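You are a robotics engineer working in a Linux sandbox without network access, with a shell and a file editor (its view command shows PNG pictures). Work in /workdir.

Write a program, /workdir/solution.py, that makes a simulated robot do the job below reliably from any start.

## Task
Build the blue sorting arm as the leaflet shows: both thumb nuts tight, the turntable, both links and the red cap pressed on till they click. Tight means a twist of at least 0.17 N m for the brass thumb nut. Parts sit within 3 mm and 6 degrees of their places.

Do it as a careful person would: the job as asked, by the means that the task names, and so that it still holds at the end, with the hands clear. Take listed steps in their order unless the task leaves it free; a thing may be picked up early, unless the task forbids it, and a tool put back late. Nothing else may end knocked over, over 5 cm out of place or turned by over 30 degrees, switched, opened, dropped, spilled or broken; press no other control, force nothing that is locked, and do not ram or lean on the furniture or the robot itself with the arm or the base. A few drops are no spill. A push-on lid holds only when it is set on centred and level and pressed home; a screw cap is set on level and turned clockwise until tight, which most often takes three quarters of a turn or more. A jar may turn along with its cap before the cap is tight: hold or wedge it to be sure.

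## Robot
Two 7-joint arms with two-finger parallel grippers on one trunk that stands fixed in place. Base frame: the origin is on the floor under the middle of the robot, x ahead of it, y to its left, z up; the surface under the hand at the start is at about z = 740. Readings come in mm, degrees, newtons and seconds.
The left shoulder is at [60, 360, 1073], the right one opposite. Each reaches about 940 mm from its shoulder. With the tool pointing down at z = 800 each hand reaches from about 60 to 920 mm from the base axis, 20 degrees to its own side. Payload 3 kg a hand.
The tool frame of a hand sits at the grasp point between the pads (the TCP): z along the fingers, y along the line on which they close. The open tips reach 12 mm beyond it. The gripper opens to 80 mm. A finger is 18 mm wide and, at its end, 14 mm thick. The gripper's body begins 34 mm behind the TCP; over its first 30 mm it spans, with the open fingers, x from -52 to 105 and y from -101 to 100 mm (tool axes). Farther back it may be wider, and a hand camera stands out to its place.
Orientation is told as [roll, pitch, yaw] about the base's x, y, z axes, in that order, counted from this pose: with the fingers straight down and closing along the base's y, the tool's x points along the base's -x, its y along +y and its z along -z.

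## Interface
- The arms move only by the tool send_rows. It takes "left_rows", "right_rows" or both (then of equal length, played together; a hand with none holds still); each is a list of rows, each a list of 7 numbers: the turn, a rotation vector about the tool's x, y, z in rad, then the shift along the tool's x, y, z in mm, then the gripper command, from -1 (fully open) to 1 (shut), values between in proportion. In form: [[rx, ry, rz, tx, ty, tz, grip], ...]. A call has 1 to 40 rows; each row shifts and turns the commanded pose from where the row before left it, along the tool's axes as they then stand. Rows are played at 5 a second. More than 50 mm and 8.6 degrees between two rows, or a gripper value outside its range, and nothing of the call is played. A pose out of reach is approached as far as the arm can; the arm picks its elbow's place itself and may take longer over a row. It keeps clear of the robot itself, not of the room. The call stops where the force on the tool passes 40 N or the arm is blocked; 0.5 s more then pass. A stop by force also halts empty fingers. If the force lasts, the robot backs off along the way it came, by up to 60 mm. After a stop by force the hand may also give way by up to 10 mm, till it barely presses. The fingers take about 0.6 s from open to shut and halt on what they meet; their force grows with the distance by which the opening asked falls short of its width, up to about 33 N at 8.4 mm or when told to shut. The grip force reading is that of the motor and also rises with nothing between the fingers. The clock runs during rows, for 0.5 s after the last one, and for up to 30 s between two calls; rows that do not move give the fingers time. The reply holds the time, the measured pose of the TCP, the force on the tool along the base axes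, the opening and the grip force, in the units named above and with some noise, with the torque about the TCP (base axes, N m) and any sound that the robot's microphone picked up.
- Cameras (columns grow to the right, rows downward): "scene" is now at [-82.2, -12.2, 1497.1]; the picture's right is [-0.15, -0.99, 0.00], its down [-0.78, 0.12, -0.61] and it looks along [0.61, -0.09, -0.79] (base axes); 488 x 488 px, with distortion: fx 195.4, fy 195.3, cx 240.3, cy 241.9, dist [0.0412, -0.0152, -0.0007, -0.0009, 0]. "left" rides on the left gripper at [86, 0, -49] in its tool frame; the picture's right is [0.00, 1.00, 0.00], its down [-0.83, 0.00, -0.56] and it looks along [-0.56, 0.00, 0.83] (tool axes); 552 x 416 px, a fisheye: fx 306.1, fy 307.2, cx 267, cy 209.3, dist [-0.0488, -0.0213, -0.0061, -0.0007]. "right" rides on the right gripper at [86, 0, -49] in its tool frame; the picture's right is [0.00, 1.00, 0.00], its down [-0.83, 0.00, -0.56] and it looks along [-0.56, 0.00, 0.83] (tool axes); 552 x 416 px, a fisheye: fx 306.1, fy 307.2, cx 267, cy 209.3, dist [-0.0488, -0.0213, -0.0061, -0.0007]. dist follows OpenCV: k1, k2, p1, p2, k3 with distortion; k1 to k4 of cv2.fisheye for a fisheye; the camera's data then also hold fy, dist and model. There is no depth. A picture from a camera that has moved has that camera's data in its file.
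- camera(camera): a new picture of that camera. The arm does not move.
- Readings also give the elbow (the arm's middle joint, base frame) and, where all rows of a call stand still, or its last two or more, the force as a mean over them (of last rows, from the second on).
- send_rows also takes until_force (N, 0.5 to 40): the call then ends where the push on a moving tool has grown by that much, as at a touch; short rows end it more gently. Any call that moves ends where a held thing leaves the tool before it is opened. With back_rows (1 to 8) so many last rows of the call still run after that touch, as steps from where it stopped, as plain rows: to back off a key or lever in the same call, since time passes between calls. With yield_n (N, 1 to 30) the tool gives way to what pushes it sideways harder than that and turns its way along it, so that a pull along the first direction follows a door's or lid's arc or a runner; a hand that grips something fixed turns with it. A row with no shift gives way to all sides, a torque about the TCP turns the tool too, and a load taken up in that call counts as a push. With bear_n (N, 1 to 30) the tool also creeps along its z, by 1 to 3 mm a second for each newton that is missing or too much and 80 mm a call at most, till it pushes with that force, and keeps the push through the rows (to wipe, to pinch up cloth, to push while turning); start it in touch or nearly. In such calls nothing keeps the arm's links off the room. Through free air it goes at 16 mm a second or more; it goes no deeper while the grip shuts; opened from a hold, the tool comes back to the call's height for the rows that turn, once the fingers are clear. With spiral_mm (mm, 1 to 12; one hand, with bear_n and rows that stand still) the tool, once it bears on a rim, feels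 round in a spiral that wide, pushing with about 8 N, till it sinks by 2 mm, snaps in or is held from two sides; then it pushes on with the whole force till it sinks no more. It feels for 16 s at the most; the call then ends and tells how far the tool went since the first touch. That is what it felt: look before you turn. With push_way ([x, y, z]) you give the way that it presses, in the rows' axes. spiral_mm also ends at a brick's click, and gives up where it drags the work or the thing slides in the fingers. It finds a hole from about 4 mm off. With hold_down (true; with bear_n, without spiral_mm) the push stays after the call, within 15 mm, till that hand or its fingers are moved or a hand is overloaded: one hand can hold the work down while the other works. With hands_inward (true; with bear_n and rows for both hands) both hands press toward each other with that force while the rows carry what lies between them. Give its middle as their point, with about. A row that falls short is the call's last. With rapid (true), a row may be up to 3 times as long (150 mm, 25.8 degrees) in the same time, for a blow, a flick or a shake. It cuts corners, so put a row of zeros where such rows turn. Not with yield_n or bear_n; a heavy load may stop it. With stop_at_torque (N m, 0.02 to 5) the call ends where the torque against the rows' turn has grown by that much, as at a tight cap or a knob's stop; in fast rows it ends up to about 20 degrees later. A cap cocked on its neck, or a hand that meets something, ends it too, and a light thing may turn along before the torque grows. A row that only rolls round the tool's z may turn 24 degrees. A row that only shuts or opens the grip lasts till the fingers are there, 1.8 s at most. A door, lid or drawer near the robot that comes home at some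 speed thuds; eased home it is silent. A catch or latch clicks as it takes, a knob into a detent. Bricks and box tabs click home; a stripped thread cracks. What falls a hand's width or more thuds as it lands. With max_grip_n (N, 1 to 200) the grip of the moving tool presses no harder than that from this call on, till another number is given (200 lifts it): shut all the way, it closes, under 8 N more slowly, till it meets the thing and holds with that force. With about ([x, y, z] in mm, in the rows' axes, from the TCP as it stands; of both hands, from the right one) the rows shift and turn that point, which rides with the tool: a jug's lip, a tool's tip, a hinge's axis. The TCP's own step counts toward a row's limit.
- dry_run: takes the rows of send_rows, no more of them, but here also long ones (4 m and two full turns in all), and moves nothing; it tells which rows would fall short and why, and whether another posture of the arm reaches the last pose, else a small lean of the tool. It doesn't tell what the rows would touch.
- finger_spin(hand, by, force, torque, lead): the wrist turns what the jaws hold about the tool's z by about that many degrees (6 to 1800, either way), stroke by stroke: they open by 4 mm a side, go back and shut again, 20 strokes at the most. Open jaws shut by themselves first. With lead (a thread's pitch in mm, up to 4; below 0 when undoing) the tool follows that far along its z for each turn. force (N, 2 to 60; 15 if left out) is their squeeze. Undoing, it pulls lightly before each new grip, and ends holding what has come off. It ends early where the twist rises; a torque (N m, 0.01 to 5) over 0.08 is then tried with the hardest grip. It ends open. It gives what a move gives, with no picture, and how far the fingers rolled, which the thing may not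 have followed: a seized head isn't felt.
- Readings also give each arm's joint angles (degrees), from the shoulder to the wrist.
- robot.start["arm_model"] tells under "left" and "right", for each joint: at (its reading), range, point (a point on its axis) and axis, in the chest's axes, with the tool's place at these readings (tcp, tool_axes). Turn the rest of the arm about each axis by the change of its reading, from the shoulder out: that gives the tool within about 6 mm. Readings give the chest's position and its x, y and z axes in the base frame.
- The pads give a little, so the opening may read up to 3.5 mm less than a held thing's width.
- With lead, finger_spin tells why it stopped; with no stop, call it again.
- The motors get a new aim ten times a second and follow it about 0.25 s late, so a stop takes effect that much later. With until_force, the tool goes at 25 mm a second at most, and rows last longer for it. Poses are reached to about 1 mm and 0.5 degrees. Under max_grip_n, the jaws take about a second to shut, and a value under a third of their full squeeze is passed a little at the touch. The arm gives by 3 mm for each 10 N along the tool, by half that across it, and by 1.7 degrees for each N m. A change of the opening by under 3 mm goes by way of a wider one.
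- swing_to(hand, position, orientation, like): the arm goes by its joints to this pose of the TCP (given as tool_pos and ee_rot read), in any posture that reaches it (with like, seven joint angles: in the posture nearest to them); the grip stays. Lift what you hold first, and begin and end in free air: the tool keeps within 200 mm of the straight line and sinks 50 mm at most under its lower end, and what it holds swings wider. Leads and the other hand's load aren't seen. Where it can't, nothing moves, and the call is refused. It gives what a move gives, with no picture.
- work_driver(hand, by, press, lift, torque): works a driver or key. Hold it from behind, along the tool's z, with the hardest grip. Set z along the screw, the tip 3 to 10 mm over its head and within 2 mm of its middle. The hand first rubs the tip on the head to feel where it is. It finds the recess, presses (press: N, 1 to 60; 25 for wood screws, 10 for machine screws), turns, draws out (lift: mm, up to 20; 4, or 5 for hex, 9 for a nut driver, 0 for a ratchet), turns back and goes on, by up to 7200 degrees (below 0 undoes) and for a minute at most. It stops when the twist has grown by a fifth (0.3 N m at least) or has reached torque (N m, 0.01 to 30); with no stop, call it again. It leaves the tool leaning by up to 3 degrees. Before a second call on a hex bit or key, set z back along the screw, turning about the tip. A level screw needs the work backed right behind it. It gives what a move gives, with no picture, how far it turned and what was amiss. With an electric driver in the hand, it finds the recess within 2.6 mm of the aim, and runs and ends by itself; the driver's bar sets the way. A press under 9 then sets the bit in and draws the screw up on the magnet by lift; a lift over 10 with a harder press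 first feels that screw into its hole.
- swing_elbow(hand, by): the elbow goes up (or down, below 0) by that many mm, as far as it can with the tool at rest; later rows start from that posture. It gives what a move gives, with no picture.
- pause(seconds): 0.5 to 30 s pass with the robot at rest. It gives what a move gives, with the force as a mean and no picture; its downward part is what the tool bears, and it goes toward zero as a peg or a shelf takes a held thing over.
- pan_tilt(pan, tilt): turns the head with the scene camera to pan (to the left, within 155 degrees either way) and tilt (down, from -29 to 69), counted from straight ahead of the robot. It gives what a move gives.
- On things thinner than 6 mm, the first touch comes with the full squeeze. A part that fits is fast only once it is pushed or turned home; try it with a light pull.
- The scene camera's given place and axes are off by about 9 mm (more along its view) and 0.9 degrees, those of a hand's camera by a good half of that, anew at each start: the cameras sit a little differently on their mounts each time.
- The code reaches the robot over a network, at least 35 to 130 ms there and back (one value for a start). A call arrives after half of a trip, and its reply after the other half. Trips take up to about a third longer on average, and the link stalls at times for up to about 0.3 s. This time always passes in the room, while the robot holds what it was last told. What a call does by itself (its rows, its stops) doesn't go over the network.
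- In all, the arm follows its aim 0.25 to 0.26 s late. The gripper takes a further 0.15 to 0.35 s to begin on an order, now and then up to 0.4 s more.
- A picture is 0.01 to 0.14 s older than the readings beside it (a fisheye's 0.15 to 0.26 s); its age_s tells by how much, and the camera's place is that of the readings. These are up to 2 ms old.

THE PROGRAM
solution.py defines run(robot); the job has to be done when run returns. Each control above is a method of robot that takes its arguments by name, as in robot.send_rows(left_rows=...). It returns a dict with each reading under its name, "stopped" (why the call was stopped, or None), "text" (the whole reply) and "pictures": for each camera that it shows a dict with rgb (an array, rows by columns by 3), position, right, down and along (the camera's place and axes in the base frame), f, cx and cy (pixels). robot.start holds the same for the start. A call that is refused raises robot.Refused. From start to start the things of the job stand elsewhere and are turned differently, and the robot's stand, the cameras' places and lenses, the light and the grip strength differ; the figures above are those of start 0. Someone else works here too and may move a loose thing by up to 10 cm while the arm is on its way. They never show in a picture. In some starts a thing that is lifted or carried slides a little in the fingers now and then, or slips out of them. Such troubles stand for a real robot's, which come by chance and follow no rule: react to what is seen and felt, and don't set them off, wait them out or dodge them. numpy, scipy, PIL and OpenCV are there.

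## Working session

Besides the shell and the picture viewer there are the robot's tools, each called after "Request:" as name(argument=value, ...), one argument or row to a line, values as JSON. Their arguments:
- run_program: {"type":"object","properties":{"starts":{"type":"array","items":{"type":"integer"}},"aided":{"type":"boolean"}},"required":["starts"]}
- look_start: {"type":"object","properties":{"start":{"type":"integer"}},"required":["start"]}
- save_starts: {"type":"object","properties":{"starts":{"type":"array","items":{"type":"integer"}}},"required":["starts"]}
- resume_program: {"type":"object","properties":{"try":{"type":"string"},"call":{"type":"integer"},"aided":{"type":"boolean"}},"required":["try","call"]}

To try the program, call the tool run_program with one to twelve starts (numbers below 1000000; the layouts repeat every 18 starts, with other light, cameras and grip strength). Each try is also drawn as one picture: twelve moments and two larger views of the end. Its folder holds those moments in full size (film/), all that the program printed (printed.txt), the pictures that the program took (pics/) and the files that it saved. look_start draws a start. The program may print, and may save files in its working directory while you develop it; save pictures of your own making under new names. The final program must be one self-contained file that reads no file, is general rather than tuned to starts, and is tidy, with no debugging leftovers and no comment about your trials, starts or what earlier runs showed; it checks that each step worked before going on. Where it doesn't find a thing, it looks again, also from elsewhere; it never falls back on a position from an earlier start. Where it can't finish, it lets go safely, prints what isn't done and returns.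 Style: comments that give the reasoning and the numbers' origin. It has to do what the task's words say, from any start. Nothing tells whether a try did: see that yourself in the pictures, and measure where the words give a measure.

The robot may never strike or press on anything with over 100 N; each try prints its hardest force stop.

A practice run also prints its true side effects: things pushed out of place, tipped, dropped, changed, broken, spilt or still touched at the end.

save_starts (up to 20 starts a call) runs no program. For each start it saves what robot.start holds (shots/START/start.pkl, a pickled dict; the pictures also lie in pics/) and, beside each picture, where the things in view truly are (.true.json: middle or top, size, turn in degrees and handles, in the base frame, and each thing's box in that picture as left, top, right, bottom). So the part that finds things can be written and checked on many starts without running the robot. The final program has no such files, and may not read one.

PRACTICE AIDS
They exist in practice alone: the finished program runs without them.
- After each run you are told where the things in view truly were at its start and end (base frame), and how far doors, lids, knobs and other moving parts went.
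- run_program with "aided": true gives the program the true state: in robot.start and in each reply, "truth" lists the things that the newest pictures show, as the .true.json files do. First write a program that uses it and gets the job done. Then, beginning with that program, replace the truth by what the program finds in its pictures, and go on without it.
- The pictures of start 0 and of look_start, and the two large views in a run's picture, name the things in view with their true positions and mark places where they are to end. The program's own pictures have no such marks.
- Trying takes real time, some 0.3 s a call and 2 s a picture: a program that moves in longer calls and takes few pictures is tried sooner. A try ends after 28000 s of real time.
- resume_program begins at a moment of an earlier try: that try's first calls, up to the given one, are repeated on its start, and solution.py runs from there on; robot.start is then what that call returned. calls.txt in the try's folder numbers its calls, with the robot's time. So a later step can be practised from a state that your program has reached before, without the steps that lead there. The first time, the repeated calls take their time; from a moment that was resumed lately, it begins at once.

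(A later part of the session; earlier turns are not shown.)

Request:
run_program(
  starts=[75,79,86,19,20,22,23,26,29,30,33,35],
  aided=true,
)

```text
start 75: the program ran to its end; ended at 2145 s after 978 calls; force stops 0; side effects: none; picture: runs/038_start75/film.png
truly, at the start (base frame, mm): large servo middle [559.0, -119.0, 773.0], turned 139.0 degrees; white clamp plate middle [415.0, 240.0, 759.0], turned -90.0 degrees; blue side plate middle [630.0, 305.0, 778.0], turned -90.0 degrees; small servo middle [550.0, 298.0, 763.0], turned 180.0 degrees; blue side plate middle [630.0, 250.0, 778.0], turned -90.0 degrees; small servo middle [550.0, 217.0, 763.0], turned 0.0 degrees; blue bridge middle [406.0, -244.0, 757.0], turned -179.0 degrees; round electromagnet middle [332.0, -293.0, 772.0], turned -52.0 degrees; wooden magnet head middle [333.0, 107.0, 753.0], turned -1.0 degrees; blue forearm middle [601.0, -230.0, 786.0], turned -90.0 degrees; brass thumb nut middle [410.0, 8.0, 756.0], turned 164.0 degrees; brass thumb nut middle [547.0, 157.0, 756.0], turned 172.0 degrees; blue turntable middle [419.0, -157.0, 759.0], turned 91.0 degrees; blue forked link middle [645.0, 190.0, 791.0], turned 180.0 degrees; blue forked link middle [645.0, 140.0, 791.0], turned 0.0 degrees; red end cap middle [339.0, -37.0, 747.0], turned -168.0 degrees
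truly, at the end (base frame, mm): large servo middle [579.0, 5.0, 781.0], turned -89.0 degrees; white clamp plate middle [568.0, 5.0, 796.0], turned -90.0 degrees; blue side plate middle [568.0, 37.0, 834.0], turned -89.0 degrees; small servo middle [568.0, 40.0, 837.0], turned -179.0 degrees; blue side plate middle [570.0, -27.0, 834.0], turned -89.0 degrees; small servo middle [570.0, -30.0, 837.0], turned 1.0 degrees; blue bridge middle [569.0, 5.0, 861.0], turned -89.0 degrees; round electromagnet middle [458.0, 5.0, 840.0], turned -22.0 degrees; wooden magnet head middle [459.0, 5.0, 843.0], turned -1.0 degrees; blue forearm middle [510.0, 6.0, 887.0], turned -89.0 degrees; brass thumb nut middle [569.0, -51.0, 805.0], turned 43.0 degrees; brass thumb nut middle [568.0, 61.0, 805.0], turned 165.0 degrees; blue turntable middle [569.0, 5.0, 809.0], turned -89.0 degrees; blue forked link middle [568.0, 58.0, 877.0], turned -179.0 degrees; blue forked link middle [570.0, -47.0, 877.0], turned 1.0 degrees; red end cap middle [458.0, 5.0, 871.0], turned 154.0 degrees
clamp plate: it slipped out of the fingers
left thumb nut: it slipped out of the fingers
turntable: it slipped out of the fingers
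right small servo: it slipped out of the fingers
The sorting arm is built.

start 79: the program ran to its end; ended at 1989 s after 936 calls; force stops 0; side effects: none; picture: runs/038_start79/film.png
truly, at the start (base frame, mm): large servo middle [454.0, 436.0, 750.0], turned 32.0 degrees; white clamp plate middle [365.0, 290.0, 759.0], turned -90.0 degrees; blue side plate middle [580.0, 355.0, 778.0], turned -90.0 degrees; small servo middle [500.0, 348.0, 763.0], turned 180.0 degrees; blue side plate middle [580.0, 300.0, 778.0], turned -90.0 degrees; small servo middle [500.0, 267.0, 763.0], turned 0.0 degrees; blue bridge middle [394.0, -258.0, 757.0], turned -96.0 degrees; round electromagnet middle [646.0, -110.0, 780.0], turned 135.0 degrees; wooden magnet head middle [326.0, 165.0, 764.0], turned -76.0 degrees; blue forearm middle [551.0, -180.0, 786.0], turned -90.0 degrees; brass thumb nut middle [309.0, 315.0, 749.0], turned -6.0 degrees; brass thumb nut middle [307.0, 101.0, 752.0], turned -88.0 degrees; blue turntable middle [324.0, -164.0, 759.0], turned -175.0 degrees; blue forked link middle [595.0, 240.0, 791.0], turned 180.0 degrees; blue forked link middle [595.0, 190.0, 791.0], turned 0.0 degrees; red end cap middle [307.0, -246.0, 747.0], turned 61.0 degrees
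truly, at the end (base frame, mm): large servo middle [529.0, 56.0, 781.0], turned -89.0 degrees; white clamp plate middle [518.0, 56.0, 796.0], turned -90.0 degrees; blue side plate middle [518.0, 88.0, 834.0], turned -89.0 degrees; small servo middle [518.0, 91.0, 837.0], turned -179.0 degrees; blue side plate middle [519.0, 23.0, 834.0], turned -89.0 degrees; small servo middle [520.0, 21.0, 837.0], turned 1.0 degrees; blue bridge middle [519.0, 56.0, 861.0], turned -89.0 degrees; round electromagnet middle [408.0, 55.0, 840.0], turned -155.0 degrees; wooden magnet head middle [408.0, 54.0, 843.0], turned 179.0 degrees; blue forearm middle [460.0, 56.0, 887.0], turned -89.0 degrees; brass thumb nut middle [519.0, -1.0, 805.0], turned -97.0 degrees; brass thumb nut middle [518.0, 111.0, 805.0], turned 147.0 degrees; blue turntable middle [519.0, 55.0, 809.0], turned -89.0 degrees; blue forked link middle [518.0, 108.0, 877.0], turned -179.0 degrees; blue forked link middle [520.0, 3.0, 877.0], turned 1.0 degrees; red end cap middle [408.0, 55.0, 871.0], turned -121.0 degrees
large servo: it slipped out of the fingers
bridge: it slipped out of the fingers
wooden head: it slipped out of the fingers
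red cap: the right hand was stopped on its way (stopped in row 7 (right hand): the arm was blocked (forearm on something outside); the commanded pose is now the measured one)
red cap: the right hand was stopped on its way (stopped in row 9 (right hand): the arm was blocked; the commanded pose is now the measured one)
red cap: the right hand was stopped on its way (stopped in row 10 (right hand): the arm was blocked; the commanded pose is now the measured one)
red cap: the right hand was stopped on its way (stopped in row 13 (right hand): the arm was blocked (forearm on something outside); the commanded pose is now the measured one)
The sorting arm is built.

start 86: the program ran to its end; ended at 1971 s after 912 calls; force stops 0; side effects: link is still touched; picture: runs/038_start86/film.png
truly, at the start (base frame, mm): large servo middle [488.0, 227.0, 764.0], turned 174.0 degrees; white clamp plate middle [565.0, 190.0, 759.0], turned -90.0 degrees; blue side plate middle [780.0, 255.0, 778.0], turned -90.0 degrees; small servo middle [700.0, 248.0, 763.0], turned -180.0 degrees; blue side plate middle [780.0, 200.0, 778.0], turned -90.0 degrees; small servo middle [700.0, 168.0, 763.0], turned 0.0 degrees; blue bridge middle [624.0, -369.0, 757.0], turned 18.0 degrees; round electromagnet middle [599.0, 75.0, 780.0], turned -63.0 degrees; wooden magnet head middle [495.0, -350.0, 755.0], turned 33.0 degrees; blue forearm middle [768.0, -380.0, 761.0], turned -97.0 degrees; brass thumb nut middle [878.0, 201.0, 747.0], turned -125.0 degrees; brass thumb nut middle [496.0, 165.0, 747.0], turned 160.0 degrees; blue turntable middle [526.0, -146.0, 759.0], turned 125.0 degrees; blue forked link middle [795.0, 140.0, 791.0], turned -180.0 degrees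; blue forked link middle [795.0, 90.0, 791.0], turned 0.0 degrees; red end cap middle [639.0, -264.0, 756.0], turned -93.0 degrees
truly, at the end (base frame, mm): large servo middle [729.0, -46.0, 781.0], turned -90.0 degrees; white clamp plate middle [719.0, -46.0, 796.0], turned -90.0 degrees; blue side plate middle [719.0, -15.0, 834.0], turned -90.0 degrees; small servo middle [719.0, -13.0, 838.0], turned 180.0 degrees; blue side plate middle [719.0, -79.0, 834.0], turned -90.0 degrees; small servo middle [719.0, -82.0, 837.0], turned 0.0 degrees; blue bridge middle [719.0, -48.0, 861.0], turned 90.0 degrees; round electromagnet middle [599.0, 75.0, 780.0], turned -63.0 degrees; wooden magnet head middle [495.0, -350.0, 755.0], turned 33.0 degrees; blue forearm middle [768.0, -380.0, 761.0], turned -97.0 degrees; brass thumb nut middle [719.0, -102.0, 805.0], turned -112.0 degrees; blue turntable middle [719.0, -46.0, 809.0], turned 90.0 degrees; blue forked link middle [350.0, 435.0, 1074.0], turned -90.0 degrees; blue forked link middle [719.0, -99.0, 877.0], turned 0.0 degrees; red end cap middle [639.0, -264.0, 756.0], turned -93.0 degrees
large servo: it has slid in the fingers
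left thumb nut: it slipped out of the fingers
right thumb nut: it slipped out of the fingers
right thumb nut: it slipped out of the fingers
right thumb nut: it has moved since it was measured
right small servo: the hand can not bring it there as it is held
bridge: it slipped out of the fingers
left link: it does not go in
left link: the hand can not bring it there as it is held
left link: the hand can not bring it there as it is held
left link: the hand can not bring it there as it is held
left link: the hand can not bring it there as it is held
left link: the hand can not bring it there as it is held
left link: the hand can not bring it there as it is held
left link: the hand can not bring it there as it is held
left link: the hand can not bring it there as it is held
left link: the hand can not bring it there as it is held
left link: the hand can not bring it there as it is held
left link: the hand can not bring it there as it is held
left link: the hand can not bring it there as it is held
left link: the hand can not bring it there as it is held
left link: the hand can not bring it there as it is held
left link: the hand can not bring it there as it is held
setting down: the hand can not bring it there as it is held
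setting down: the hand can not bring it there as it is held
setting down: the hand can not bring it there as it is held
Not done: left link, electromagnet, wooden head, forearm, red cap

start 19: the program ran to its end; ended at 2019 s after 913 calls; force stops 0; side effects: none; picture: runs/038_start19/film.png
truly, at the start (base frame, mm): large servo middle [436.0, -96.0, 773.0], turned -95.0 degrees; white clamp plate middle [465.0, 140.0, 759.0], turned -90.0 degrees; blue side plate middle [680.0, 205.0, 778.0], turned -90.0 degrees; small servo middle [600.0, 198.0, 763.0], turned -180.0 degrees; blue side plate middle [680.0, 150.0, 778.0], turned -90.0 degrees; small servo middle [600.0, 117.0, 763.0], turned 0.0 degrees; blue bridge middle [431.0, -347.0, 757.0], turned -101.0 degrees; round electromagnet middle [399.0, -251.0, 772.0], turned 156.0 degrees; wooden magnet head middle [535.0, -386.0, 764.0], turned 70.0 degrees; blue forearm middle [651.0, -330.0, 786.0], turned -90.0 degrees; brass thumb nut middle [583.0, 30.0, 756.0], turned 5.0 degrees; brass thumb nut middle [469.0, 16.0, 756.0], turned 94.0 degrees; blue turntable middle [470.0, -240.0, 759.0], turned -90.0 degrees; blue forked link middle [695.0, 90.0, 791.0], turned -180.0 degrees; blue forked link middle [695.0, 40.0, 791.0], turned 0.0 degrees; red end cap middle [542.0, 21.0, 756.0], turned -162.0 degrees
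truly, at the end (base frame, mm): large servo middle [630.0, -95.0, 781.0], turned -91.0 degrees; white clamp plate middle [620.0, -95.0, 796.0], turned -90.0 degrees; blue side plate middle [620.0, -63.0, 834.0], turned -91.0 degrees; small servo middle [620.0, -61.0, 837.0], turned 179.0 degrees; blue side plate middle [619.0, -128.0, 834.0], turned -91.0 degrees; small servo middle [619.0, -131.0, 837.0], turned 0.0 degrees; blue bridge middle [620.0, -96.0, 861.0], turned -91.0 degrees; round electromagnet middle [509.0, -95.0, 840.0], turned 169.0 degrees; wooden magnet head middle [510.0, -95.0, 843.0], turned 90.0 degrees; blue forearm middle [561.0, -94.0, 887.0], turned -91.0 degrees; brass thumb nut middle [619.0, -39.0, 805.0], turned -67.0 degrees; brass thumb nut middle [619.0, -151.0, 805.0], turned 73.0 degrees; blue turntable middle [620.0, -95.0, 809.0], turned -91.0 degrees; blue forked link middle [620.0, -43.0, 877.0], turned 179.0 degrees; blue forked link middle [619.0, -148.0, 877.0], turned 0.0 degrees; red end cap middle [509.0, -95.0, 871.0], turned -7.0 degrees
turntable: it slipped out of the fingers
right side plate: it slipped out of the fingers
red cap: it slipped out of the fingers
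The sorting arm is built.

start 20: the program ran to its end; ended at 1669 s after 511 calls; force stops 0; side effects: none; picture: runs/038_start20/film.png
truly, at the start (base frame, mm): large servo middle [522.0, -126.0, 773.0], turned 90.0 degrees; white clamp plate middle [465.0, 240.0, 759.0], turned -90.0 degrees; blue side plate middle [680.0, 305.0, 778.0], turned -90.0 degrees; small servo middle [600.0, 298.0, 763.0], turned -180.0 degrees; blue side plate middle [680.0, 250.0, 778.0], turned -90.0 degrees; small servo middle [600.0, 217.0, 763.0], turned 0.0 degrees; blue bridge middle [510.0, -329.0, 757.0], turned 90.0 degrees; round electromagnet middle [391.0, -273.0, 772.0], turned -121.0 degrees; wooden magnet head middle [431.0, -349.0, 760.0], turned -144.0 degrees; blue forearm middle [651.0, -230.0, 786.0], turned -90.0 degrees; brass thumb nut middle [539.0, 195.0, 756.0], turned -167.0 degrees; brass thumb nut middle [421.0, 45.0, 756.0], turned -177.0 degrees; blue turntable middle [446.0, -31.0, 759.0], turned -94.0 degrees; blue forked link middle [695.0, 190.0, 791.0], turned -180.0 degrees; blue forked link middle [695.0, 140.0, 791.0], turned 0.0 degrees; red end cap middle [442.0, -187.0, 756.0], turned -16.0 degrees
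truly, at the end (base frame, mm): large servo middle [630.0, 5.0, 781.0], turned -90.0 degrees; white clamp plate middle [477.0, 225.0, 759.0], turned -89.0 degrees; blue side plate middle [680.0, 305.0, 778.0], turned -90.0 degrees; small servo middle [600.0, 298.0, 763.0], turned -180.0 degrees; blue side plate middle [680.0, 250.0, 778.0], turned -90.0 degrees; small servo middle [600.0, 217.0, 763.0], turned 0.0 degrees; blue bridge middle [510.0, -329.0, 757.0], turned 90.0 degrees; round electromagnet middle [391.0, -273.0, 772.0], turned -121.0 degrees; wooden magnet head middle [431.0, -349.0, 760.0], turned -144.0 degrees; blue forearm middle [651.0, -230.0, 786.0], turned -90.0 degrees; brass thumb nut middle [539.0, 195.0, 756.0], turned -167.0 degrees; brass thumb nut middle [421.0, 45.0, 756.0], turned -177.0 degrees; blue turntable middle [446.0, -31.0, 759.0], turned -94.0 degrees; blue forked link middle [695.0, 190.0, 791.0], turned -180.0 degrees; blue forked link middle [695.0, 140.0, 791.0], turned 0.0 degrees; red end cap middle [442.0, -187.0, 756.0], turned -16.0 degrees
clamp plate: it slipped out of the fingers
clamp plate: it has moved since it was measured
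clamp plate: it is not to be seen
clamp plate: it is not to be seen
clamp plate: it is not to be seen
clamp plate: it has moved since it was measured
clamp plate: it is not to be seen
clamp plate: it has moved since it was measured
clamp plate: it is not to be seen
clamp plate: it has moved since it was measured
clamp plate: the fingers did not close on its 5 mm
clamp plate: it has moved since it was measured
clamp plate: it is not to be seen
clamp plate: it has moved since it was measured
clamp plate: the fingers did not close on its 5 mm
clamp plate: it has moved since it was measured
Not done: clamp plate, left thumb nut, right thumb nut, turntable, right side plate, left side plate, right small servo, left small servo, bridge, right link, left link, electromagnet, wooden head, forearm, red cap

start 22: the program ran to its end; ended at 2656 s after 1254 calls; force stops 0; side effects: link is still touched; picture: runs/038_start22/film.png
truly, at the start (base frame, mm): large servo middle [541.0, 15.0, 773.0], turned -66.0 degrees; white clamp plate middle [515.0, 140.0, 759.0], turned -90.0 degrees; blue side plate middle [730.0, 205.0, 778.0], turned -90.0 degrees; small servo middle [650.0, 198.0, 763.0], turned -180.0 degrees; blue side plate middle [730.0, 150.0, 778.0], turned -90.0 degrees; small servo middle [650.0, 118.0, 763.0], turned 0.0 degrees; blue bridge middle [472.0, -439.0, 757.0], turned 80.0 degrees; round electromagnet middle [678.0, 35.0, 780.0], turned -64.0 degrees; wooden magnet head middle [660.0, -220.0, 764.0], turned -90.0 degrees; blue forearm middle [669.0, -441.0, 761.0], turned -162.0 degrees; brass thumb nut middle [456.0, 136.0, 747.0], turned -84.0 degrees; brass thumb nut middle [462.0, -70.0, 751.0], turned 46.0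 degrees; blue turntable middle [534.0, -278.0, 759.0], turned 165.0 degrees; blue forked link middle [745.0, 90.0, 791.0], turned -180.0 degrees; blue forked link middle [745.0, 40.0, 791.0], turned 0.0 degrees; red end cap middle [611.0, 32.0, 756.0], turned 65.0 degrees
truly, at the end (base frame, mm): large servo middle [679.0, -97.0, 781.0], turned -89.0 degrees; white clamp plate middle [669.0, -96.0, 796.0], turned -90.0 degrees; blue side plate middle [668.0, -66.0, 834.0], turned -89.0 degrees; small servo middle [668.0, -63.0, 838.0], turned -179.0 degrees; blue side plate middle [670.0, -129.0, 834.0], turned 91.0 degrees; small servo middle [670.0, -133.0, 837.0], turned 1.0 degrees; blue bridge middle [669.0, -99.0, 861.0], turned 91.0 degrees; round electromagnet middle [710.0, 364.0, 772.0], turned -121.0 degrees; wooden magnet head middle [660.0, -221.0, 764.0], turned -90.0 degrees; blue forearm middle [669.0, -443.0, 761.0], turned -162.0 degrees; brass thumb nut middle [670.0, -40.0, 805.0], turned -107.0 degrees; brass thumb nut middle [669.0, -152.0, 805.0], turned 88.0 degrees; blue turntable middle [669.0, -97.0, 809.0], turned -89.0 degrees; blue forked link middle [338.0, 402.0, 1077.0], turned -90.0 degrees; blue forked link middle [671.0, -150.0, 877.0], turned 1.0 degrees; red end cap middle [611.0, 31.0, 756.0], turned 65.0 degrees
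left thumb nut: it slipped out of the fingers
right side plate: it slipped out of the fingers
right side plate: it slipped out of the fingers
left small servo: it slipped out of the fingers
left link: it slipped out of the fingers
left link: it does not go in
left link: it does not go in
left link: the hand can not bring it there as it is held
left link: the hand can not bring it there as it is held
left link: the hand can not bring it there as it is held
left link: the hand can not bring it there as it is held
left link: the hand can not bring it there as it is held
left link: the hand can not bring it there as it is held
left link: the hand can not bring it there as it is held
left link: the hand can not bring it there as it is held
left link: the hand can not bring it there as it is held
left link: the hand can not bring it there as it is held
left link: the hand can not bring it there as it is held
left link: the hand can not bring it there as it is held
setting down: the hand can not bring it there as it is held
setting down: the hand can not bring it there as it is held
setting down: the hand can not bring it there as it is held
Not done: left link, electromagnet, wooden head, forearm, red cap

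start 23: the program ran to its end; ended at 2378 s after 1038 calls; force stops 0; side effects: none; picture: runs/038_start23/film.png
truly, at the start (base frame, mm): large servo middle [432.0, 178.0, 750.0], turned -4.0 degrees; white clamp plate middle [515.0, 290.0, 759.0], turned -90.0 degrees; blue side plate middle [730.0, 355.0, 778.0], turned -90.0 degrees; small servo middle [650.0, 348.0, 763.0], turned -180.0 degrees; blue side plate middle [730.0, 300.0, 778.0], turned -90.0 degrees; small servo middle [650.0, 268.0, 763.0], turned 0.0 degrees; blue bridge middle [472.0, -218.0, 757.0], turned 132.0 degrees; round electromagnet middle [607.0, -278.0, 780.0], turned -2.0 degrees; wooden magnet head middle [576.0, -198.0, 764.0], turned 134.0 degrees; blue forearm middle [701.0, -180.0, 786.0], turned -90.0 degrees; brass thumb nut middle [671.0, 183.0, 756.0], turned -160.0 degrees; brass thumb nut middle [733.0, 411.0, 747.0], turned 114.0 degrees; blue turntable middle [520.0, -90.0, 759.0], turned -90.0 degrees; blue forked link middle [745.0, 240.0, 791.0], turned -180.0 degrees; blue forked link middle [745.0, 190.0, 791.0], turned 0.0 degrees; red end cap middle [572.0, -249.0, 756.0], turned -68.0 degrees
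truly, at the end (base frame, mm): large servo middle [679.0, 54.0, 781.0], turned -91.0 degrees; white clamp plate middle [669.0, 54.0, 796.0], turned -91.0 degrees; blue side plate middle [670.0, 87.0, 834.0], turned -91.0 degrees; small servo middle [670.0, 90.0, 837.0], turned 179.0 degrees; blue side plate middle [668.0, 22.0, 834.0], turned -91.0 degrees; small servo middle [668.0, 20.0, 837.0], turned -1.0 degrees; blue bridge middle [669.0, 55.0, 861.0], turned 89.0 degrees; round electromagnet middle [560.0, 55.0, 840.0], turned 35.0 degrees; wooden magnet head middle [560.0, 55.0, 843.0], turned 179.0 degrees; blue forearm middle [610.0, 55.0, 887.0], turned -91.0 degrees; brass thumb nut middle [670.0, 111.0, 805.0], turned 86.0 degrees; brass thumb nut middle [669.0, -1.0, 805.0], turned 88.0 degrees; blue turntable middle [669.0, 55.0, 809.0], turned -91.0 degrees; blue forked link middle [671.0, 107.0, 877.0], turned 179.0 degrees; blue forked link middle [668.0, 2.0, 877.0], turned -1.0 degrees; red end cap middle [560.0, 55.0, 871.0], turned -94.0 degrees
left thumb nut: it slipped out of the fingers
left small servo: it slipped out of the fingers
right link: it slipped out of the fingers
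left link: it slipped out of the fingers
wooden head: it slipped out of the fingers
forearm: it slipped out of the fingers
red cap: it slipped out of the fingers
The sorting arm is built.

start 26: the program ran to its end; ended at 1671 s after 785 calls; force stops 0; side effects: none; picture: runs/038_start26/film.png
truly, at the start (base frame, mm): large servo middle [541.0, 148.0, 773.0], turned 48.0 degrees; white clamp plate middle [465.0, 190.0, 759.0], turned -90.0 degrees; blue side plate middle [680.0, 255.0, 778.0], turned -90.0 degrees; small servo middle [600.0, 248.0, 763.0], turned -180.0 degrees; blue side plate middle [680.0, 200.0, 778.0], turned -90.0 degrees; small servo middle [600.0, 167.0, 763.0], turned 0.0 degrees; blue bridge middle [472.0, -340.0, 757.0], turned 105.0 degrees; round electromagnet middle [443.0, -174.0, 780.0], turned -117.0 degrees; wooden magnet head middle [393.0, 6.0, 755.0], turned 49.0 degrees; blue forearm middle [651.0, -280.0, 786.0], turned -90.0 degrees; brass thumb nut middle [422.0, 255.0, 756.0], turned 179.0 degrees; brass thumb nut middle [728.0, -8.0, 756.0], turned -141.0 degrees; blue turntable middle [460.0, -233.0, 759.0], turned -6.0 degrees; blue forked link middle [695.0, 140.0, 791.0], turned -180.0 degrees; blue forked link middle [695.0, 90.0, 791.0], turned 0.0 degrees; red end cap middle [443.0, -13.0, 756.0], turned 140.0 degrees
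truly, at the end (base frame, mm): large servo middle [629.0, -45.0, 781.0], turned -90.0 degrees; white clamp plate middle [619.0, -45.0, 796.0], turned -90.0 degrees; blue side plate middle [619.0, -13.0, 834.0], turned -90.0 degrees; small servo middle [619.0, -10.0, 837.0], turned 179.0 degrees; blue side plate middle [619.0, -77.0, 834.0], turned -90.0 degrees; small servo middle [619.0, -80.0, 837.0], turned 0.0 degrees; blue bridge middle [619.0, -45.0, 861.0], turned 90.0 degrees; round electromagnet middle [509.0, -44.0, 840.0], turned -97.0 degrees; wooden magnet head middle [510.0, -44.0, 843.0], turned 0.0 degrees; blue forearm middle [560.0, -45.0, 887.0], turned -91.0 degrees; brass thumb nut middle [619.0, -101.0, 805.0], turned -1.0 degrees; brass thumb nut middle [619.0, 11.0, 805.0], turned -139.0 degrees; blue turntable middle [619.0, -45.0, 809.0], turned 90.0 degrees; blue forked link middle [619.0, 7.0, 877.0], turned 179.0 degrees; blue forked link middle [618.0, -97.0, 877.0], turned 0.0 degrees; red end cap middle [509.0, -44.0, 871.0], turned -55.0 degrees
right thumb nut: it slipped out of the fingers
The sorting arm is built.

start 29: the program did not end by itself; ended at 1125 s after 503 calls; force stops 0; side effects: none; picture: runs/038_start29/film.png
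truly, at the start (base frame, mm): large servo middle [533.0, 212.0, 769.0], turned -34.0 degrees; white clamp plate middle [465.0, 90.0, 759.0], turned -90.0 degrees; blue side plate middle [680.0, 155.0, 778.0], turned -90.0 degrees; small servo middle [600.0, 148.0, 763.0], turned -180.0 degrees; blue side plate middle [680.0, 100.0, 778.0], turned -90.0 degrees; small servo middle [600.0, 67.0, 763.0], turned 0.0 degrees; blue bridge middle [429.0, -351.0, 757.0], turned 144.0 degrees; round electromagnet middle [421.0, -107.0, 780.0], turned 5.0 degrees; wooden magnet head middle [535.0, -434.0, 764.0], turned -102.0 degrees; blue forearm middle [651.0, -380.0, 786.0], turned -90.0 degrees; brass thumb nut middle [559.0, 114.0, 756.0], turned -54.0 degrees; brass thumb nut middle [394.0, -41.0, 747.0], turned -105.0 degrees; blue turntable middle [430.0, -212.0, 759.0], turned 111.0 degrees; blue forked link middle [695.0, 40.0, 791.0], turned -180.0 degrees; blue forked link middle [695.0, -10.0, 791.0], turned 0.0 degrees; red end cap middle [671.0, -474.0, 756.0], turned -135.0 degrees
truly, at the end (base frame, mm): large servo middle [629.0, -144.0, 781.0], turned -90.0 degrees; white clamp plate middle [619.0, -145.0, 796.0], turned -90.0 degrees; blue side plate middle [618.0, -113.0, 834.0], turned -89.0 degrees; small servo middle [600.0, 148.0, 763.0], turned -180.0 degrees; blue side plate middle [619.0, -176.0, 834.0], turned -89.0 degrees; small servo middle [619.0, -179.0, 837.0], turned 1.0 degrees; blue bridge middle [429.0, -351.0, 757.0], turned 144.0 degrees; round electromagnet middle [421.0, -107.0, 780.0], turned 5.0 degrees; wooden magnet head middle [535.0, -434.0, 764.0], turned -102.0 degrees; blue forearm middle [651.0, -380.0, 786.0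], turned -90.0 degrees; brass thumb nut middle [619.0, -200.0, 805.0], turned -32.0 degrees; brass thumb nut middle [619.0, -88.0, 805.0], turned 128.0 degrees; blue turntable middle [619.0, -144.0, 809.0], turned 91.0 degrees; blue forked link middle [695.0, 40.0, 791.0], turned -180.0 degrees; blue forked link middle [695.0, -10.0, 791.0], turned 0.0 degrees; arm leaflet middle [878.0, -145.0, 873.0], turned -89.0 degrees
right side plate: it slipped out of the fingers
left side plate: it slipped out of the fingers
right small servo: it slipped out of the fingers

start 30: the program ran to its end; ended at 1752 s after 790 calls; force stops 0; side effects: link is still touched; picture: runs/038_start30/film.png
truly, at the start (base frame, mm): large servo middle [472.0, -17.0, 773.0], turned 125.0 degrees; white clamp plate middle [465.0, 90.0, 759.0], turned -90.0 degrees; blue side plate middle [680.0, 155.0, 778.0], turned -90.0 degrees; small servo middle [600.0, 148.0, 763.0], turned 180.0 degrees; blue side plate middle [680.0, 100.0, 778.0], turned -90.0 degrees; small servo middle [600.0, 67.0, 763.0], turned 0.0 degrees; blue bridge middle [488.0, -495.0, 756.0], turned 85.0 degrees; round electromagnet middle [402.0, -204.0, 772.0], turned 77.0 degrees; wooden magnet head middle [565.0, -477.0, 764.0], turned -139.0 degrees; blue forearm middle [651.0, -380.0, 786.0], turned -90.0 degrees; brass thumb nut middle [576.0, 9.0, 756.0], turned 68.0 degrees; brass thumb nut middle [410.0, -134.0, 749.0], turned -117.0 degrees; blue turntable middle [530.0, -319.0, 759.0], turned 71.0 degrees; blue forked link middle [695.0, 40.0, 791.0], turned 180.0 degrees; blue forked link middle [695.0, -10.0, 791.0], turned 0.0 degrees; red end cap middle [391.0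, -299.0, 747.0], turned -125.0 degrees
truly, at the end (base frame, mm): large servo middle [629.0, -144.0, 781.0], turned -90.0 degrees; white clamp plate middle [619.0, -144.0, 796.0], turned -90.0 degrees; blue side plate middle [619.0, -112.0, 834.0], turned -90.0 degrees; small servo middle [619.0, -109.0, 837.0], turned -180.0 degrees; blue side plate middle [620.0, -176.0, 834.0], turned -90.0 degrees; small servo middle [620.0, -178.0, 837.0], turned 0.0 degrees; blue bridge middle [620.0, -144.0, 861.0], turned -90.0 degrees; round electromagnet middle [402.0, -204.0, 772.0], turned 77.0 degrees; wooden magnet head middle [565.0, -477.0, 764.0], turned -139.0 degrees; blue forearm middle [651.0, -379.0, 786.0], turned -91.0 degrees; brass thumb nut middle [619.0, -88.0, 805.0], turned 63.0 degrees; brass thumb nut middle [619.0, -200.0, 805.0], turned 130.0 degrees; blue turntable middle [619.0, -144.0, 809.0], turned 90.0 degrees; blue forked link middle [695.0, 40.0, 791.0], turned -180.0 degrees; blue forked link middle [337.0, -599.0, 1078.0], turned -90.0 degrees; red end cap middle [391.0, -299.0, 747.0], turned -125.0 degrees
clamp plate: it slipped out of the fingers
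clamp plate: it slipped out of the fingers
right side plate: it slipped out of the fingers
bridge: it slipped out of the fingers
right link: it slipped out of the fingers
right link: it does not go in
right link: the hand can not bring it there as it is held
right link: the hand can not bring it there as it is held
right link: the hand can not bring it there as it is held
right link: the hand can not bring it there as it is held
right link: the hand can not bring it there as it is held
right link: the hand can not bring it there as it is held
right link: the hand can not bring it there as it is held
right link: the hand can not bring it there as it is held
right link: the hand can not bring it there as it is held
right link: the hand can not bring it there as it is held
right link: the hand can not bring it there as it is held
right link: the hand can not bring it there as it is held
right link: the hand can not bring it there as it is held
right link: the hand can not bring it there as it is held
setting down: the hand can not bring it there as it is held
setting down: the hand can not bring it there as it is held
setting down: the hand can not bring it there as it is held
Not done: right link, left link, electromagnet, wooden head, forearm, red cap

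start 33: the program ran to its end; ended at 2039 s after 952 calls; force stops 0; side effects: none; picture: runs/038_start33/film.png
truly, at the start (base frame, mm): large servo middle [478.0, 76.0, 773.0], turned -14.0 degrees; white clamp plate middle [465.0, 190.0, 759.0], turned -90.0 degrees; blue side plate middle [680.0, 255.0, 778.0], turned -90.0 degrees; small servo middle [600.0, 248.0, 763.0], turned 180.0 degrees; blue side plate middle [680.0, 200.0, 778.0], turned -90.0 degrees; small servo middle [600.0, 167.0, 763.0], turned 0.0 degrees; blue bridge middle [418.0, -372.0, 757.0], turned 52.0 degrees; round electromagnet middle [455.0, -5.0, 780.0], turned 73.0 degrees; wooden magnet head middle [505.0, -403.0, 755.0], turned 97.0 degrees; blue forearm middle [651.0, -280.0, 786.0], turned -90.0 degrees; brass thumb nut middle [412.0, -1.0, 751.0], turned 154.0 degrees; brass thumb nut middle [447.0, -107.0, 756.0], turned -114.0 degrees; blue turntable middle [431.0, -186.0, 759.0], turned 28.0 degrees; blue forked link middle [695.0, 140.0, 791.0], turned 180.0 degrees; blue forked link middle [695.0, 90.0, 791.0], turned 0.0 degrees; red end cap middle [544.0, -227.0, 756.0], turned 6.0 degrees
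truly, at the end (base frame, mm): large servo middle [629.0, -46.0, 781.0], turned -90.0 degrees; white clamp plate middle [619.0, -45.0, 796.0], turned -90.0 degrees; blue side plate middle [618.0, -13.0, 834.0], turned -89.0 degrees; small servo middle [618.0, -11.0, 837.0], turned -179.0 degrees; blue side plate middle [619.0, -78.0, 834.0], turned -89.0 degrees; small servo middle [619.0, -80.0, 837.0], turned 1.0 degrees; blue bridge middle [619.0, -45.0, 861.0], turned 91.0 degrees; round electromagnet middle [509.0, -45.0, 840.0], turned 54.0 degrees; wooden magnet head middle [509.0, -46.0, 843.0], turned -2.0 degrees; blue forearm middle [560.0, -45.0, 887.0], turned -89.0 degrees; brass thumb nut middle [619.0, -101.0, 805.0], turned -20.0 degrees; brass thumb nut middle [619.0, 11.0, 805.0], turned -107.0 degrees; blue turntable middle [619.0, -46.0, 809.0], turned 91.0 degrees; blue forked link middle [618.0, 7.0, 877.0], turned -179.0 degrees; blue forked link middle [620.0, -98.0, 877.0], turned 1.0 degrees; red end cap middle [509.0, -45.0, 871.0], turned -44.0 degrees
left thumb nut: it slipped out of the fingers
right thumb nut: it slipped out of the fingers
left link: it slipped out of the fingers
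wooden head: it slipped out of the fingers
The sorting arm is built.

start 35: the program ran to its end; ended at 7428 s after 2746 calls; force stops 0; side effects: none; picture: runs/038_start35/film.png
truly, at the start (base frame, mm): large servo middle [449.0, 174.0, 764.0], turned -162.0 degrees; white clamp plate middle [515.0, 140.0, 759.0], turned -90.0 degrees; blue side plate middle [730.0, 205.0, 778.0], turned -90.0 degrees; small servo middle [650.0, 198.0, 763.0], turned -180.0 degrees; blue side plate middle [730.0, 150.0, 778.0], turned -90.0 degrees; small servo middle [650.0, 118.0, 763.0], turned 0.0 degrees; blue bridge middle [572.0, -399.0, 757.0], turned 107.0 degrees; round electromagnet middle [498.0, -429.0, 780.0], turned 85.0 degrees; wooden magnet head middle [584.0, 16.0, 764.0], turned 3.0 degrees; blue forearm middle [701.0, -330.0, 786.0], turned -90.0 degrees; brass thumb nut middle [447.0, -91.0, 747.0], turned 142.0 degrees; brass thumb nut middle [511.0, -87.0, 756.0], turned -20.0 degrees; blue turntable middle [464.0, -243.0, 758.0], turned -89.0 degrees; blue forked link middle [745.0, 90.0, 791.0], turned -180.0 degrees; blue forked link middle [745.0, 40.0, 791.0], turned 0.0 degrees; red end cap middle [725.0, -220.0, 756.0], turned -90.0 degrees
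truly, at the end (base frame, mm): large servo middle [680.0, -96.0, 781.0], turned -91.0 degrees; white clamp plate middle [670.0, -95.0, 796.0], turned -90.0 degrees; blue side plate middle [674.0, -66.0, 838.0], turned 90.0 degrees; small servo middle [675.0, -69.0, 841.0], turned 3.0 degrees; blue side plate middle [670.0, -129.0, 834.0], turned -90.0 degrees; small servo middle [670.0, -132.0, 837.0], turned 0.0 degrees; blue bridge middle [559.0, 366.0, 748.0], turned 119.0 degrees; round electromagnet middle [501.0, 36.0, 763.0], turned -151.0 degrees; wooden magnet head middle [499.0, 39.0, 763.0], turned -147.0 degrees; blue forearm middle [603.0, -50.0, 769.0], turned 168.0 degrees; brass thumb nut middle [670.0, -152.0, 805.0], turned 173.0 degrees; brass thumb nut middle [670.0, -40.0, 805.0], turned 40.0 degrees; blue turntable middle [670.0, -96.0, 809.0], turned -90.0 degrees; blue forked link middle [683.0, -88.0, 880.0], turned 3.0 degrees; blue forked link middle [669.0, -150.0, 877.0], turned 0.0 degrees; red end cap middle [621.0, -158.0, 764.0], turned 59.0 degrees
left thumb nut: it slipped out of the fingers
right small servo: it slipped out of the fingers
left small servo: it does not go in
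right link: it has moved since it was measured
left link: it has moved since it was measured
forearm: it slipped out of the fingers
red cap: it slipped out of the fingers
red cap: an earlier part is out of place
left side plate: it is not to be seen
left side plate: the left small servo is not where it was
left side plate: it has moved since it was measured
left side plate: the fingers did not close on its 5 mm
left side plate: it is not to be seen
left side plate: the fingers met something on their way to it
left side plate: it has moved since it was measured
left side plate: it is not to be seen
left side plate: it is not to be seen
left small servo: it is not to be seen
left small servo: it is not to be seen
left small servo: it is not to be seen
left small servo: it is not to be seen
left small servo: there is no grip on it
left small servo: an earlier part is out of place
right side plate: there is no grip on it
right small servo: it is not to be seen
right small servo: it is not to be seen
left small servo: there is no grip on it
left small servo: the wooden head is not where it was
left small servo: the left small servo is not where it was
left small servo: the fingers met something on their way to it
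left small servo: it is not to be seen
left small servo: it is not to be seen
left small servo: it is not to be seen
Not done: left small servo, bridge, electromagnet, wooden head, forearm, red cap
```

```bash
cd /workdir; tail -8 runs/038_start29/log.txt | cut -c1-200; tail -5 runs/038_start29/printed.txt; tail -3 runs/038_start29/calls.txt | cut -c1-200; for n in 86 30; do echo "--- $n"; grep -n "does not go in" runs/038_start$n/log.txt | head -1 | cut -d: -f1 | { read k; sed -n "$((k-42)),$((k+6))p" runs/038_start$n/log.txt | grep -v '#[0-9]* {' | cut -c1-190; }; done; grep -h "end, cpu" runs/038_*/log.txt
```

```text
[1074.2] == right small servo #469
[1079.9]   measure v87 right small servo True 0.79 [ 600.3   69.9  748.9    0.1   -0.  -179.9] err [0.3 0.4 0.2] tilt 0/90 yaw -180/90
[1079.9]   take left w 13.0 tcp [  0.  -19.5  20. ] tilt 0 yaw -90 cost 2.1 home
[1103.3]   taken o 12.5 miss [ 0.  -0.  -0.4  0.   0.2 -0. ]
[1103.3]   DROP right small servo row 11 of 11 at [ 619.  -179.1  903.2]
[1109.5] PRINT right small servo: it slipped out of the fingers
[1109.5] == right small servo #490
[1109.5]   find [('right small servo', array([ 619.7, -179.1,  903.4]))]
right side plate: it slipped out of the fingers
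left side plate: it slipped out of the fingers
right small servo: it slipped out of the fingers
501 1122.9 s dry_run
502 1125.0 s send_rows
503 1125.1 s camera
--- 86
         -6.2,-1.3/-0.3 
         -9.3,-0.4/-0.1 -3.2,-0.0/0.9 -1.9,-1.3/2.0 -0.4,-0.2/2.4 0.2,-0.2/3.9
[1736.0]   INSERT FAILED
[1748.0]   hold v151 [0.66, 0.7] TWO change [-0.2 -0.1  0.3  0.2 -0.3 -0. ] err [-0.7 -0.   0.9] tilt 0/90 yaw -180/90
[1827.4]   pushed NO CLICK 
         -9.1,1.1/0.4 -2.8,1.6/0.2 -1.7,2.1/0.2 -0.1,0.9/0.3 1.6,0.9/-0.3 3.2,1.4/0.5 3.8,1.6/0.5 4.8,2.3/1.6 5.2,2.4/1.8 5.8,2.1/3.5 
         -8.2,2.0/0.2 
         -8.2,2.0/-0.0 
         -9.3,3.0/0.1 -2.8,3.5/-0.0 -1.8,2.6/0.4 -0.5,3.7/1.6 2.0,3.1/0.2 3.0,3.3/0.2 3.4,2.9/0.1 4.9,3.0/1.4 5.3,3.0/2.4 6.2,3.7/2.4 6.8,4.1/4.1 
         -7.1,1.6/-0.0 
         -9.2,1.7/0.2 -2.4,1.7/0.2 -1.7,1.8/0.4 0.2,1.8/0.8 1.4,1.8/0.1 2.5,1.8/0.4 3.8,2.2/1.9 5.0,2.4/2.5 5.5,2.5/3.7 
         -8.2,1.2/0.2 
         -8.1,1.2/0.1 
         -9.8,1.7/0.5 
         -9.2,1.3/0.2 
         -8.9,1.5/-0.2 -3.4,1.8/0.4 -1.8,1.6/1.2 0.3,1.5/0.0 1.6,1.3/0.1 3.4,2.0/0.4 4.1,1.9/0.6 4.7,2.7/1.0 5.5,2.8/2.2 6.1,2.5/3.7 
         -7.9,-1.1/0.3 
         -8.8,-0.1/-0.1 -3.1,-0.2/0.2 -1.8,0.2/0.9 -0.6,-0.3/1.9 0.7,-0.2/3.9
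[1831.6]   INSERT FAILED
[1843.3]   hold v153 [0.63, 0.66] TWO change [-0.2  0.   0.1  0.1 -0.2 -0. ] err [-0.   0.3  0.2] tilt 0/90 yaw 180/90
[1936.1]   pushed NO CLICK 
         -8.4,0.4/-0.1 
         -9.5,1.7/0.2 
         -9.0,0.8/0.3 -3.0,1.5/-0.1 -1.7,1.3/0.3 0.3,1.4/0.1 1.4,1.4/-0.1 3.1,1.2/0.1 3.6,1.3/0.8 4.7,1.6/1.2 5.5,1.9/2.8 6.2,2.2/3.5 6.9,2.2/4.4 
         -7.8,2.4/0.0 
         -8.7,3.5/-0.2 
         -8.7,2.2/-0.2 
         -8.6,3.0/0.0 
         -9.5,2.7/0.1 -2.9,2.9/-0.0 -2.3,3.0/0.1 0.8,2.7/0.6 1.4,2.3/-0.1 3.1,3.6/0.2 4.1,3.1/0.5 4.5,3.9/0.5 5.5,3.2/1.1 6.3,3.4/3.3 6.6,3.9/4.1 
         -7.4,0.8/-0.2 
         -8.7,1.9/-0.1 
         -8.8,1.2/-0.1 
         -9.1,1.8/-0.1 
         -9.1,1.8/-0.1 -2.9,1.2/0.3 -1.8,1.7/0.7 0.2,1.8/0.4 1.5,1.7/-0.0 3.1,1.9/0.2 3.9,1.9/0.7 4.3,2.0/0.6 5.5,2.6/3.0 6.3,2.6/3.9 
         -7.8,1.7/0.0 
         -9.2,1.7/0.1 
         -9.2,1.6/-0.1 -2.3,1.8/-0.0 -1.6,1.8/-0.2 0.5,1.8/0.2 1.4,1.4/0.1 3.3,1.2/0.1 3.9,1.7/-0.0 4.8,2.5/0.7 5.8,2.8/2.4 6.1,2.6/2.5 6.7,2.3/4.3 
         -7.7,-0.4/0.2 
         -8.9,-0.3/-0.3 
         -9.0,-0.2/-0.0 
         -9.0,-0.5/-0.1 -3.0,-0.6/-0.0 -1.9,-0.4/0.2 -0.6,-0.1/1.7 0.5,-0.2/3.6
[1940.5]   INSERT FAILED
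[1940.5] PRINT left link: it does not go in
[1940.5] == left link #892
[1940.5]   hold v154 [0.66, 0.66]  change [ 0.4  0.1 -0.4 -0.1  0.1  0. ] err [-0.1 -0.2  0.8] tilt 0/90 yaw 180/89
[1940.5] PRINT left link: the hand can not bring it there as it is held
[1940.5] == left link #893
[1940.5]   hold v155 [0.66, 0.65]  change [ 0.   0.  -0.  -0.1  0.  -0. ] err [-0.1 -0.2  0.8] tilt 0/90 yaw 180/89
[1940.5] PRINT left link: the hand can not bring it there as it is held
--- 30
         -8.5,1.4/0.0 -3.2,1.1/-0.0 -1.1,1.7/-0.0 -0.2,2.0/0.1 1.8,1.8/0.1 2.9,1.9/0.2 4.0,1.8/1.1 4.5,2.2/2.1 5.1,2.2/3.6 
         -9.0,1.9/0.2 
         -8.8,1.6/-0.3 -3.2,1.7/0.7 -1.4,1.7/0.8 0.9,1.4/-0.0 1.4,1.8/0.3 2.5,2.0/0.6 3.9,2.1/1.9 4.5,2.5/3.1 5.0,2.7/4.2 
         -7.5,-0.7/-0.3 
         -8.7,-0.8/0.2 
         -8.7,-0.0/0.1 -4.0,0.1/0.4 -2.4,-0.2/1.7 -0.8,0.6/4.1
[1504.8]   INSERT FAILED
[1526.6]   hold v124 [0.64, 0.54] TWO change [ 0.1  0.2 -0.1 -0.8 -0.   0.4] err [-0.1  0.5  0.9] tilt 0/90 yaw -0/270
[1618.4]   pushed NO CLICK 
         -9.3,0.6/-0.1 
         -9.2,0.6/-0.3 
         -9.1,1.9/0.1 
         -8.9,1.2/0.1 
         -8.8,1.0/0.3 -2.9,0.9/0.1 -1.2,1.7/0.1 -0.0,1.5/0.3 1.7,1.3/0.1 2.6,1.3/-0.1 3.8,2.3/0.6 4.3,2.5/2.3 5.1,2.0/4.7 
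         -7.7,1.9/0.3 
         -8.7,3.2/0.1 -3.2,3.0/-0.0 -1.8,2.7/0.5 0.2,2.7/-0.0 1.7,3.3/0.2 2.9,3.0/0.5 3.6,2.9/0.9 4.3,3.1/1.4 5.4,3.8/3.2 5.9,4.0/4.3 
         -7.6,1.4/0.1 
         -8.5,1.4/0.0 
         -8.4,2.2/-0.1 
         -9.4,1.3/-0.1 -2.8,2.3/0.3 -2.2,1.3/0.4 -0.0,1.2/-0.1 1.7,1.5/0.1 2.9,2.3/-0.4 3.8,2.1/0.7 4.3,2.1/1.5 5.2,2.3/3.3 5.5,2.5/4.2 
         -7.5,1.5/-0.4 
         -8.6,1.5/-0.0 -2.9,1.3/0.4 -1.8,1.3/0.9 0.4,2.4/0.3 1.6,1.6/0.4 2.8,1.4/0.2 3.9,1.7/1.3 4.4,1.9/2.0 5.2,2.4/3.2 5.8,2.6/4.4 
         -7.2,-0.2/-0.1 
         -9.2,-0.2/-0.1 
         -8.7,-0.4/0.0 -3.0,-0.6/0.2 -2.2,-0.4/0.8 -0.9,0.4/1.9 0.0,0.1/4.8
[1622.9]   INSERT FAILED
[1635.6]   hold v126 [0.65, 0.64] TWO change [-0.1  0.1  0.1 -0.6 -0.1  0.2] err [-0.4  0.5 -0.4] tilt 0/90 yaw -0/-89
[1718.7]   pushed NO CLICK 
         -8.9,1.4/-0.4 -3.6,1.3/-0.2 -2.0,1.3/0.1 0.3,1.5/-0.1 1.5,1.3/-0.1 2.5,1.5/0.2 4.0,1.4/1.1 4.4,1.6/1.8 4.8,1.8/3.1 5.6,2.0/4.5 
         -6.8,2.5/0.2 
         -8.8,2.8/-0.2 -2.9,2.7/0.5 -1.1,3.1/0.4 -0.1,2.7/0.2 1.4,3.3/0.5 3.1,3.2/0.5 4.5,3.0/0.9 4.5,3.7/1.3 5.1,3.6/2.3 5.7,2.9/3.4 6.4,3.5/4.7 
         -6.7,1.7/0.0 
         -8.5,1.5/0.4 
         -8.9,2.1/0.0 -3.4,1.6/0.1 -1.6,1.2/-0.1 -0.5,1.6/-0.2 1.3,2.2/0.4 2.8,2.4/0.2 3.9,2.3/0.6 4.7,2.3/2.2 5.0,2.2/3.2 6.0,2.1/4.1 
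         -7.6,1.3/0.4 
         -8.5,1.3/0.1 
         -8.8,2.3/-0.1 
         -8.7,1.6/0.1 -3.1,1.7/0.3 -1.8,1.1/1.1 0.0,1.6/0.1 1.8,1.7/0.3 3.2,1.6/0.5 3.4,2.5/0.4 4.6,2.6/1.9 4.6,1.9/2.2 5.5,2.4/4.0 
         -7.1,-0.4/0.1 
         -8.0,-0.5/0.3 
         -9.1,-0.2/0.4 -3.6,-0.3/0.2 -1.8,0.1/1.6 -1.1,0.3/2.3 -0.1,0.6/4.5
[1723.0]   INSERT FAILED
[1723.0] PRINT right link: it does not go in
[1723.0] == right link #771
[1723.0]   hold v127 [0.68, 0.68]  change [ 0.1 -0.  -0.   0.8  0.  -0.1] err [0.4 0.2 0.8] tilt 0/90 yaw 1/-89
[1723.0] PRINT right link: the hand can not bring it there as it is held
[1723.0] == right link #772
[1723.0]   hold v128 [0.68, 0.68]  change [ 0.  -0.  -0.   0.3  0.  -0. ] err [ 0.4  0.2 -0.2] tilt 0/90 yaw 1/-89
[1723.0] PRINT right link: the hand can not bring it there as it is held
[2018.7] end, cpu 279 pictures 149
[1669.3] end, cpu 1061 pictures 139
[2655.6] end, cpu 710 pictures 194
[2377.7] end, cpu 443 pictures 197
[1671.4] end, cpu 215 pictures 137
[1751.8] end, cpu 303 pictures 144
[2038.5] end, cpu 314 pictures 180
[7428.1] end, cpu 4253 pictures 605
[2144.7] end, cpu 313 pictures 165
[1989.2] end, cpu 281 pictures 162
[1971.1] end, cpu 844 pictures 172
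```

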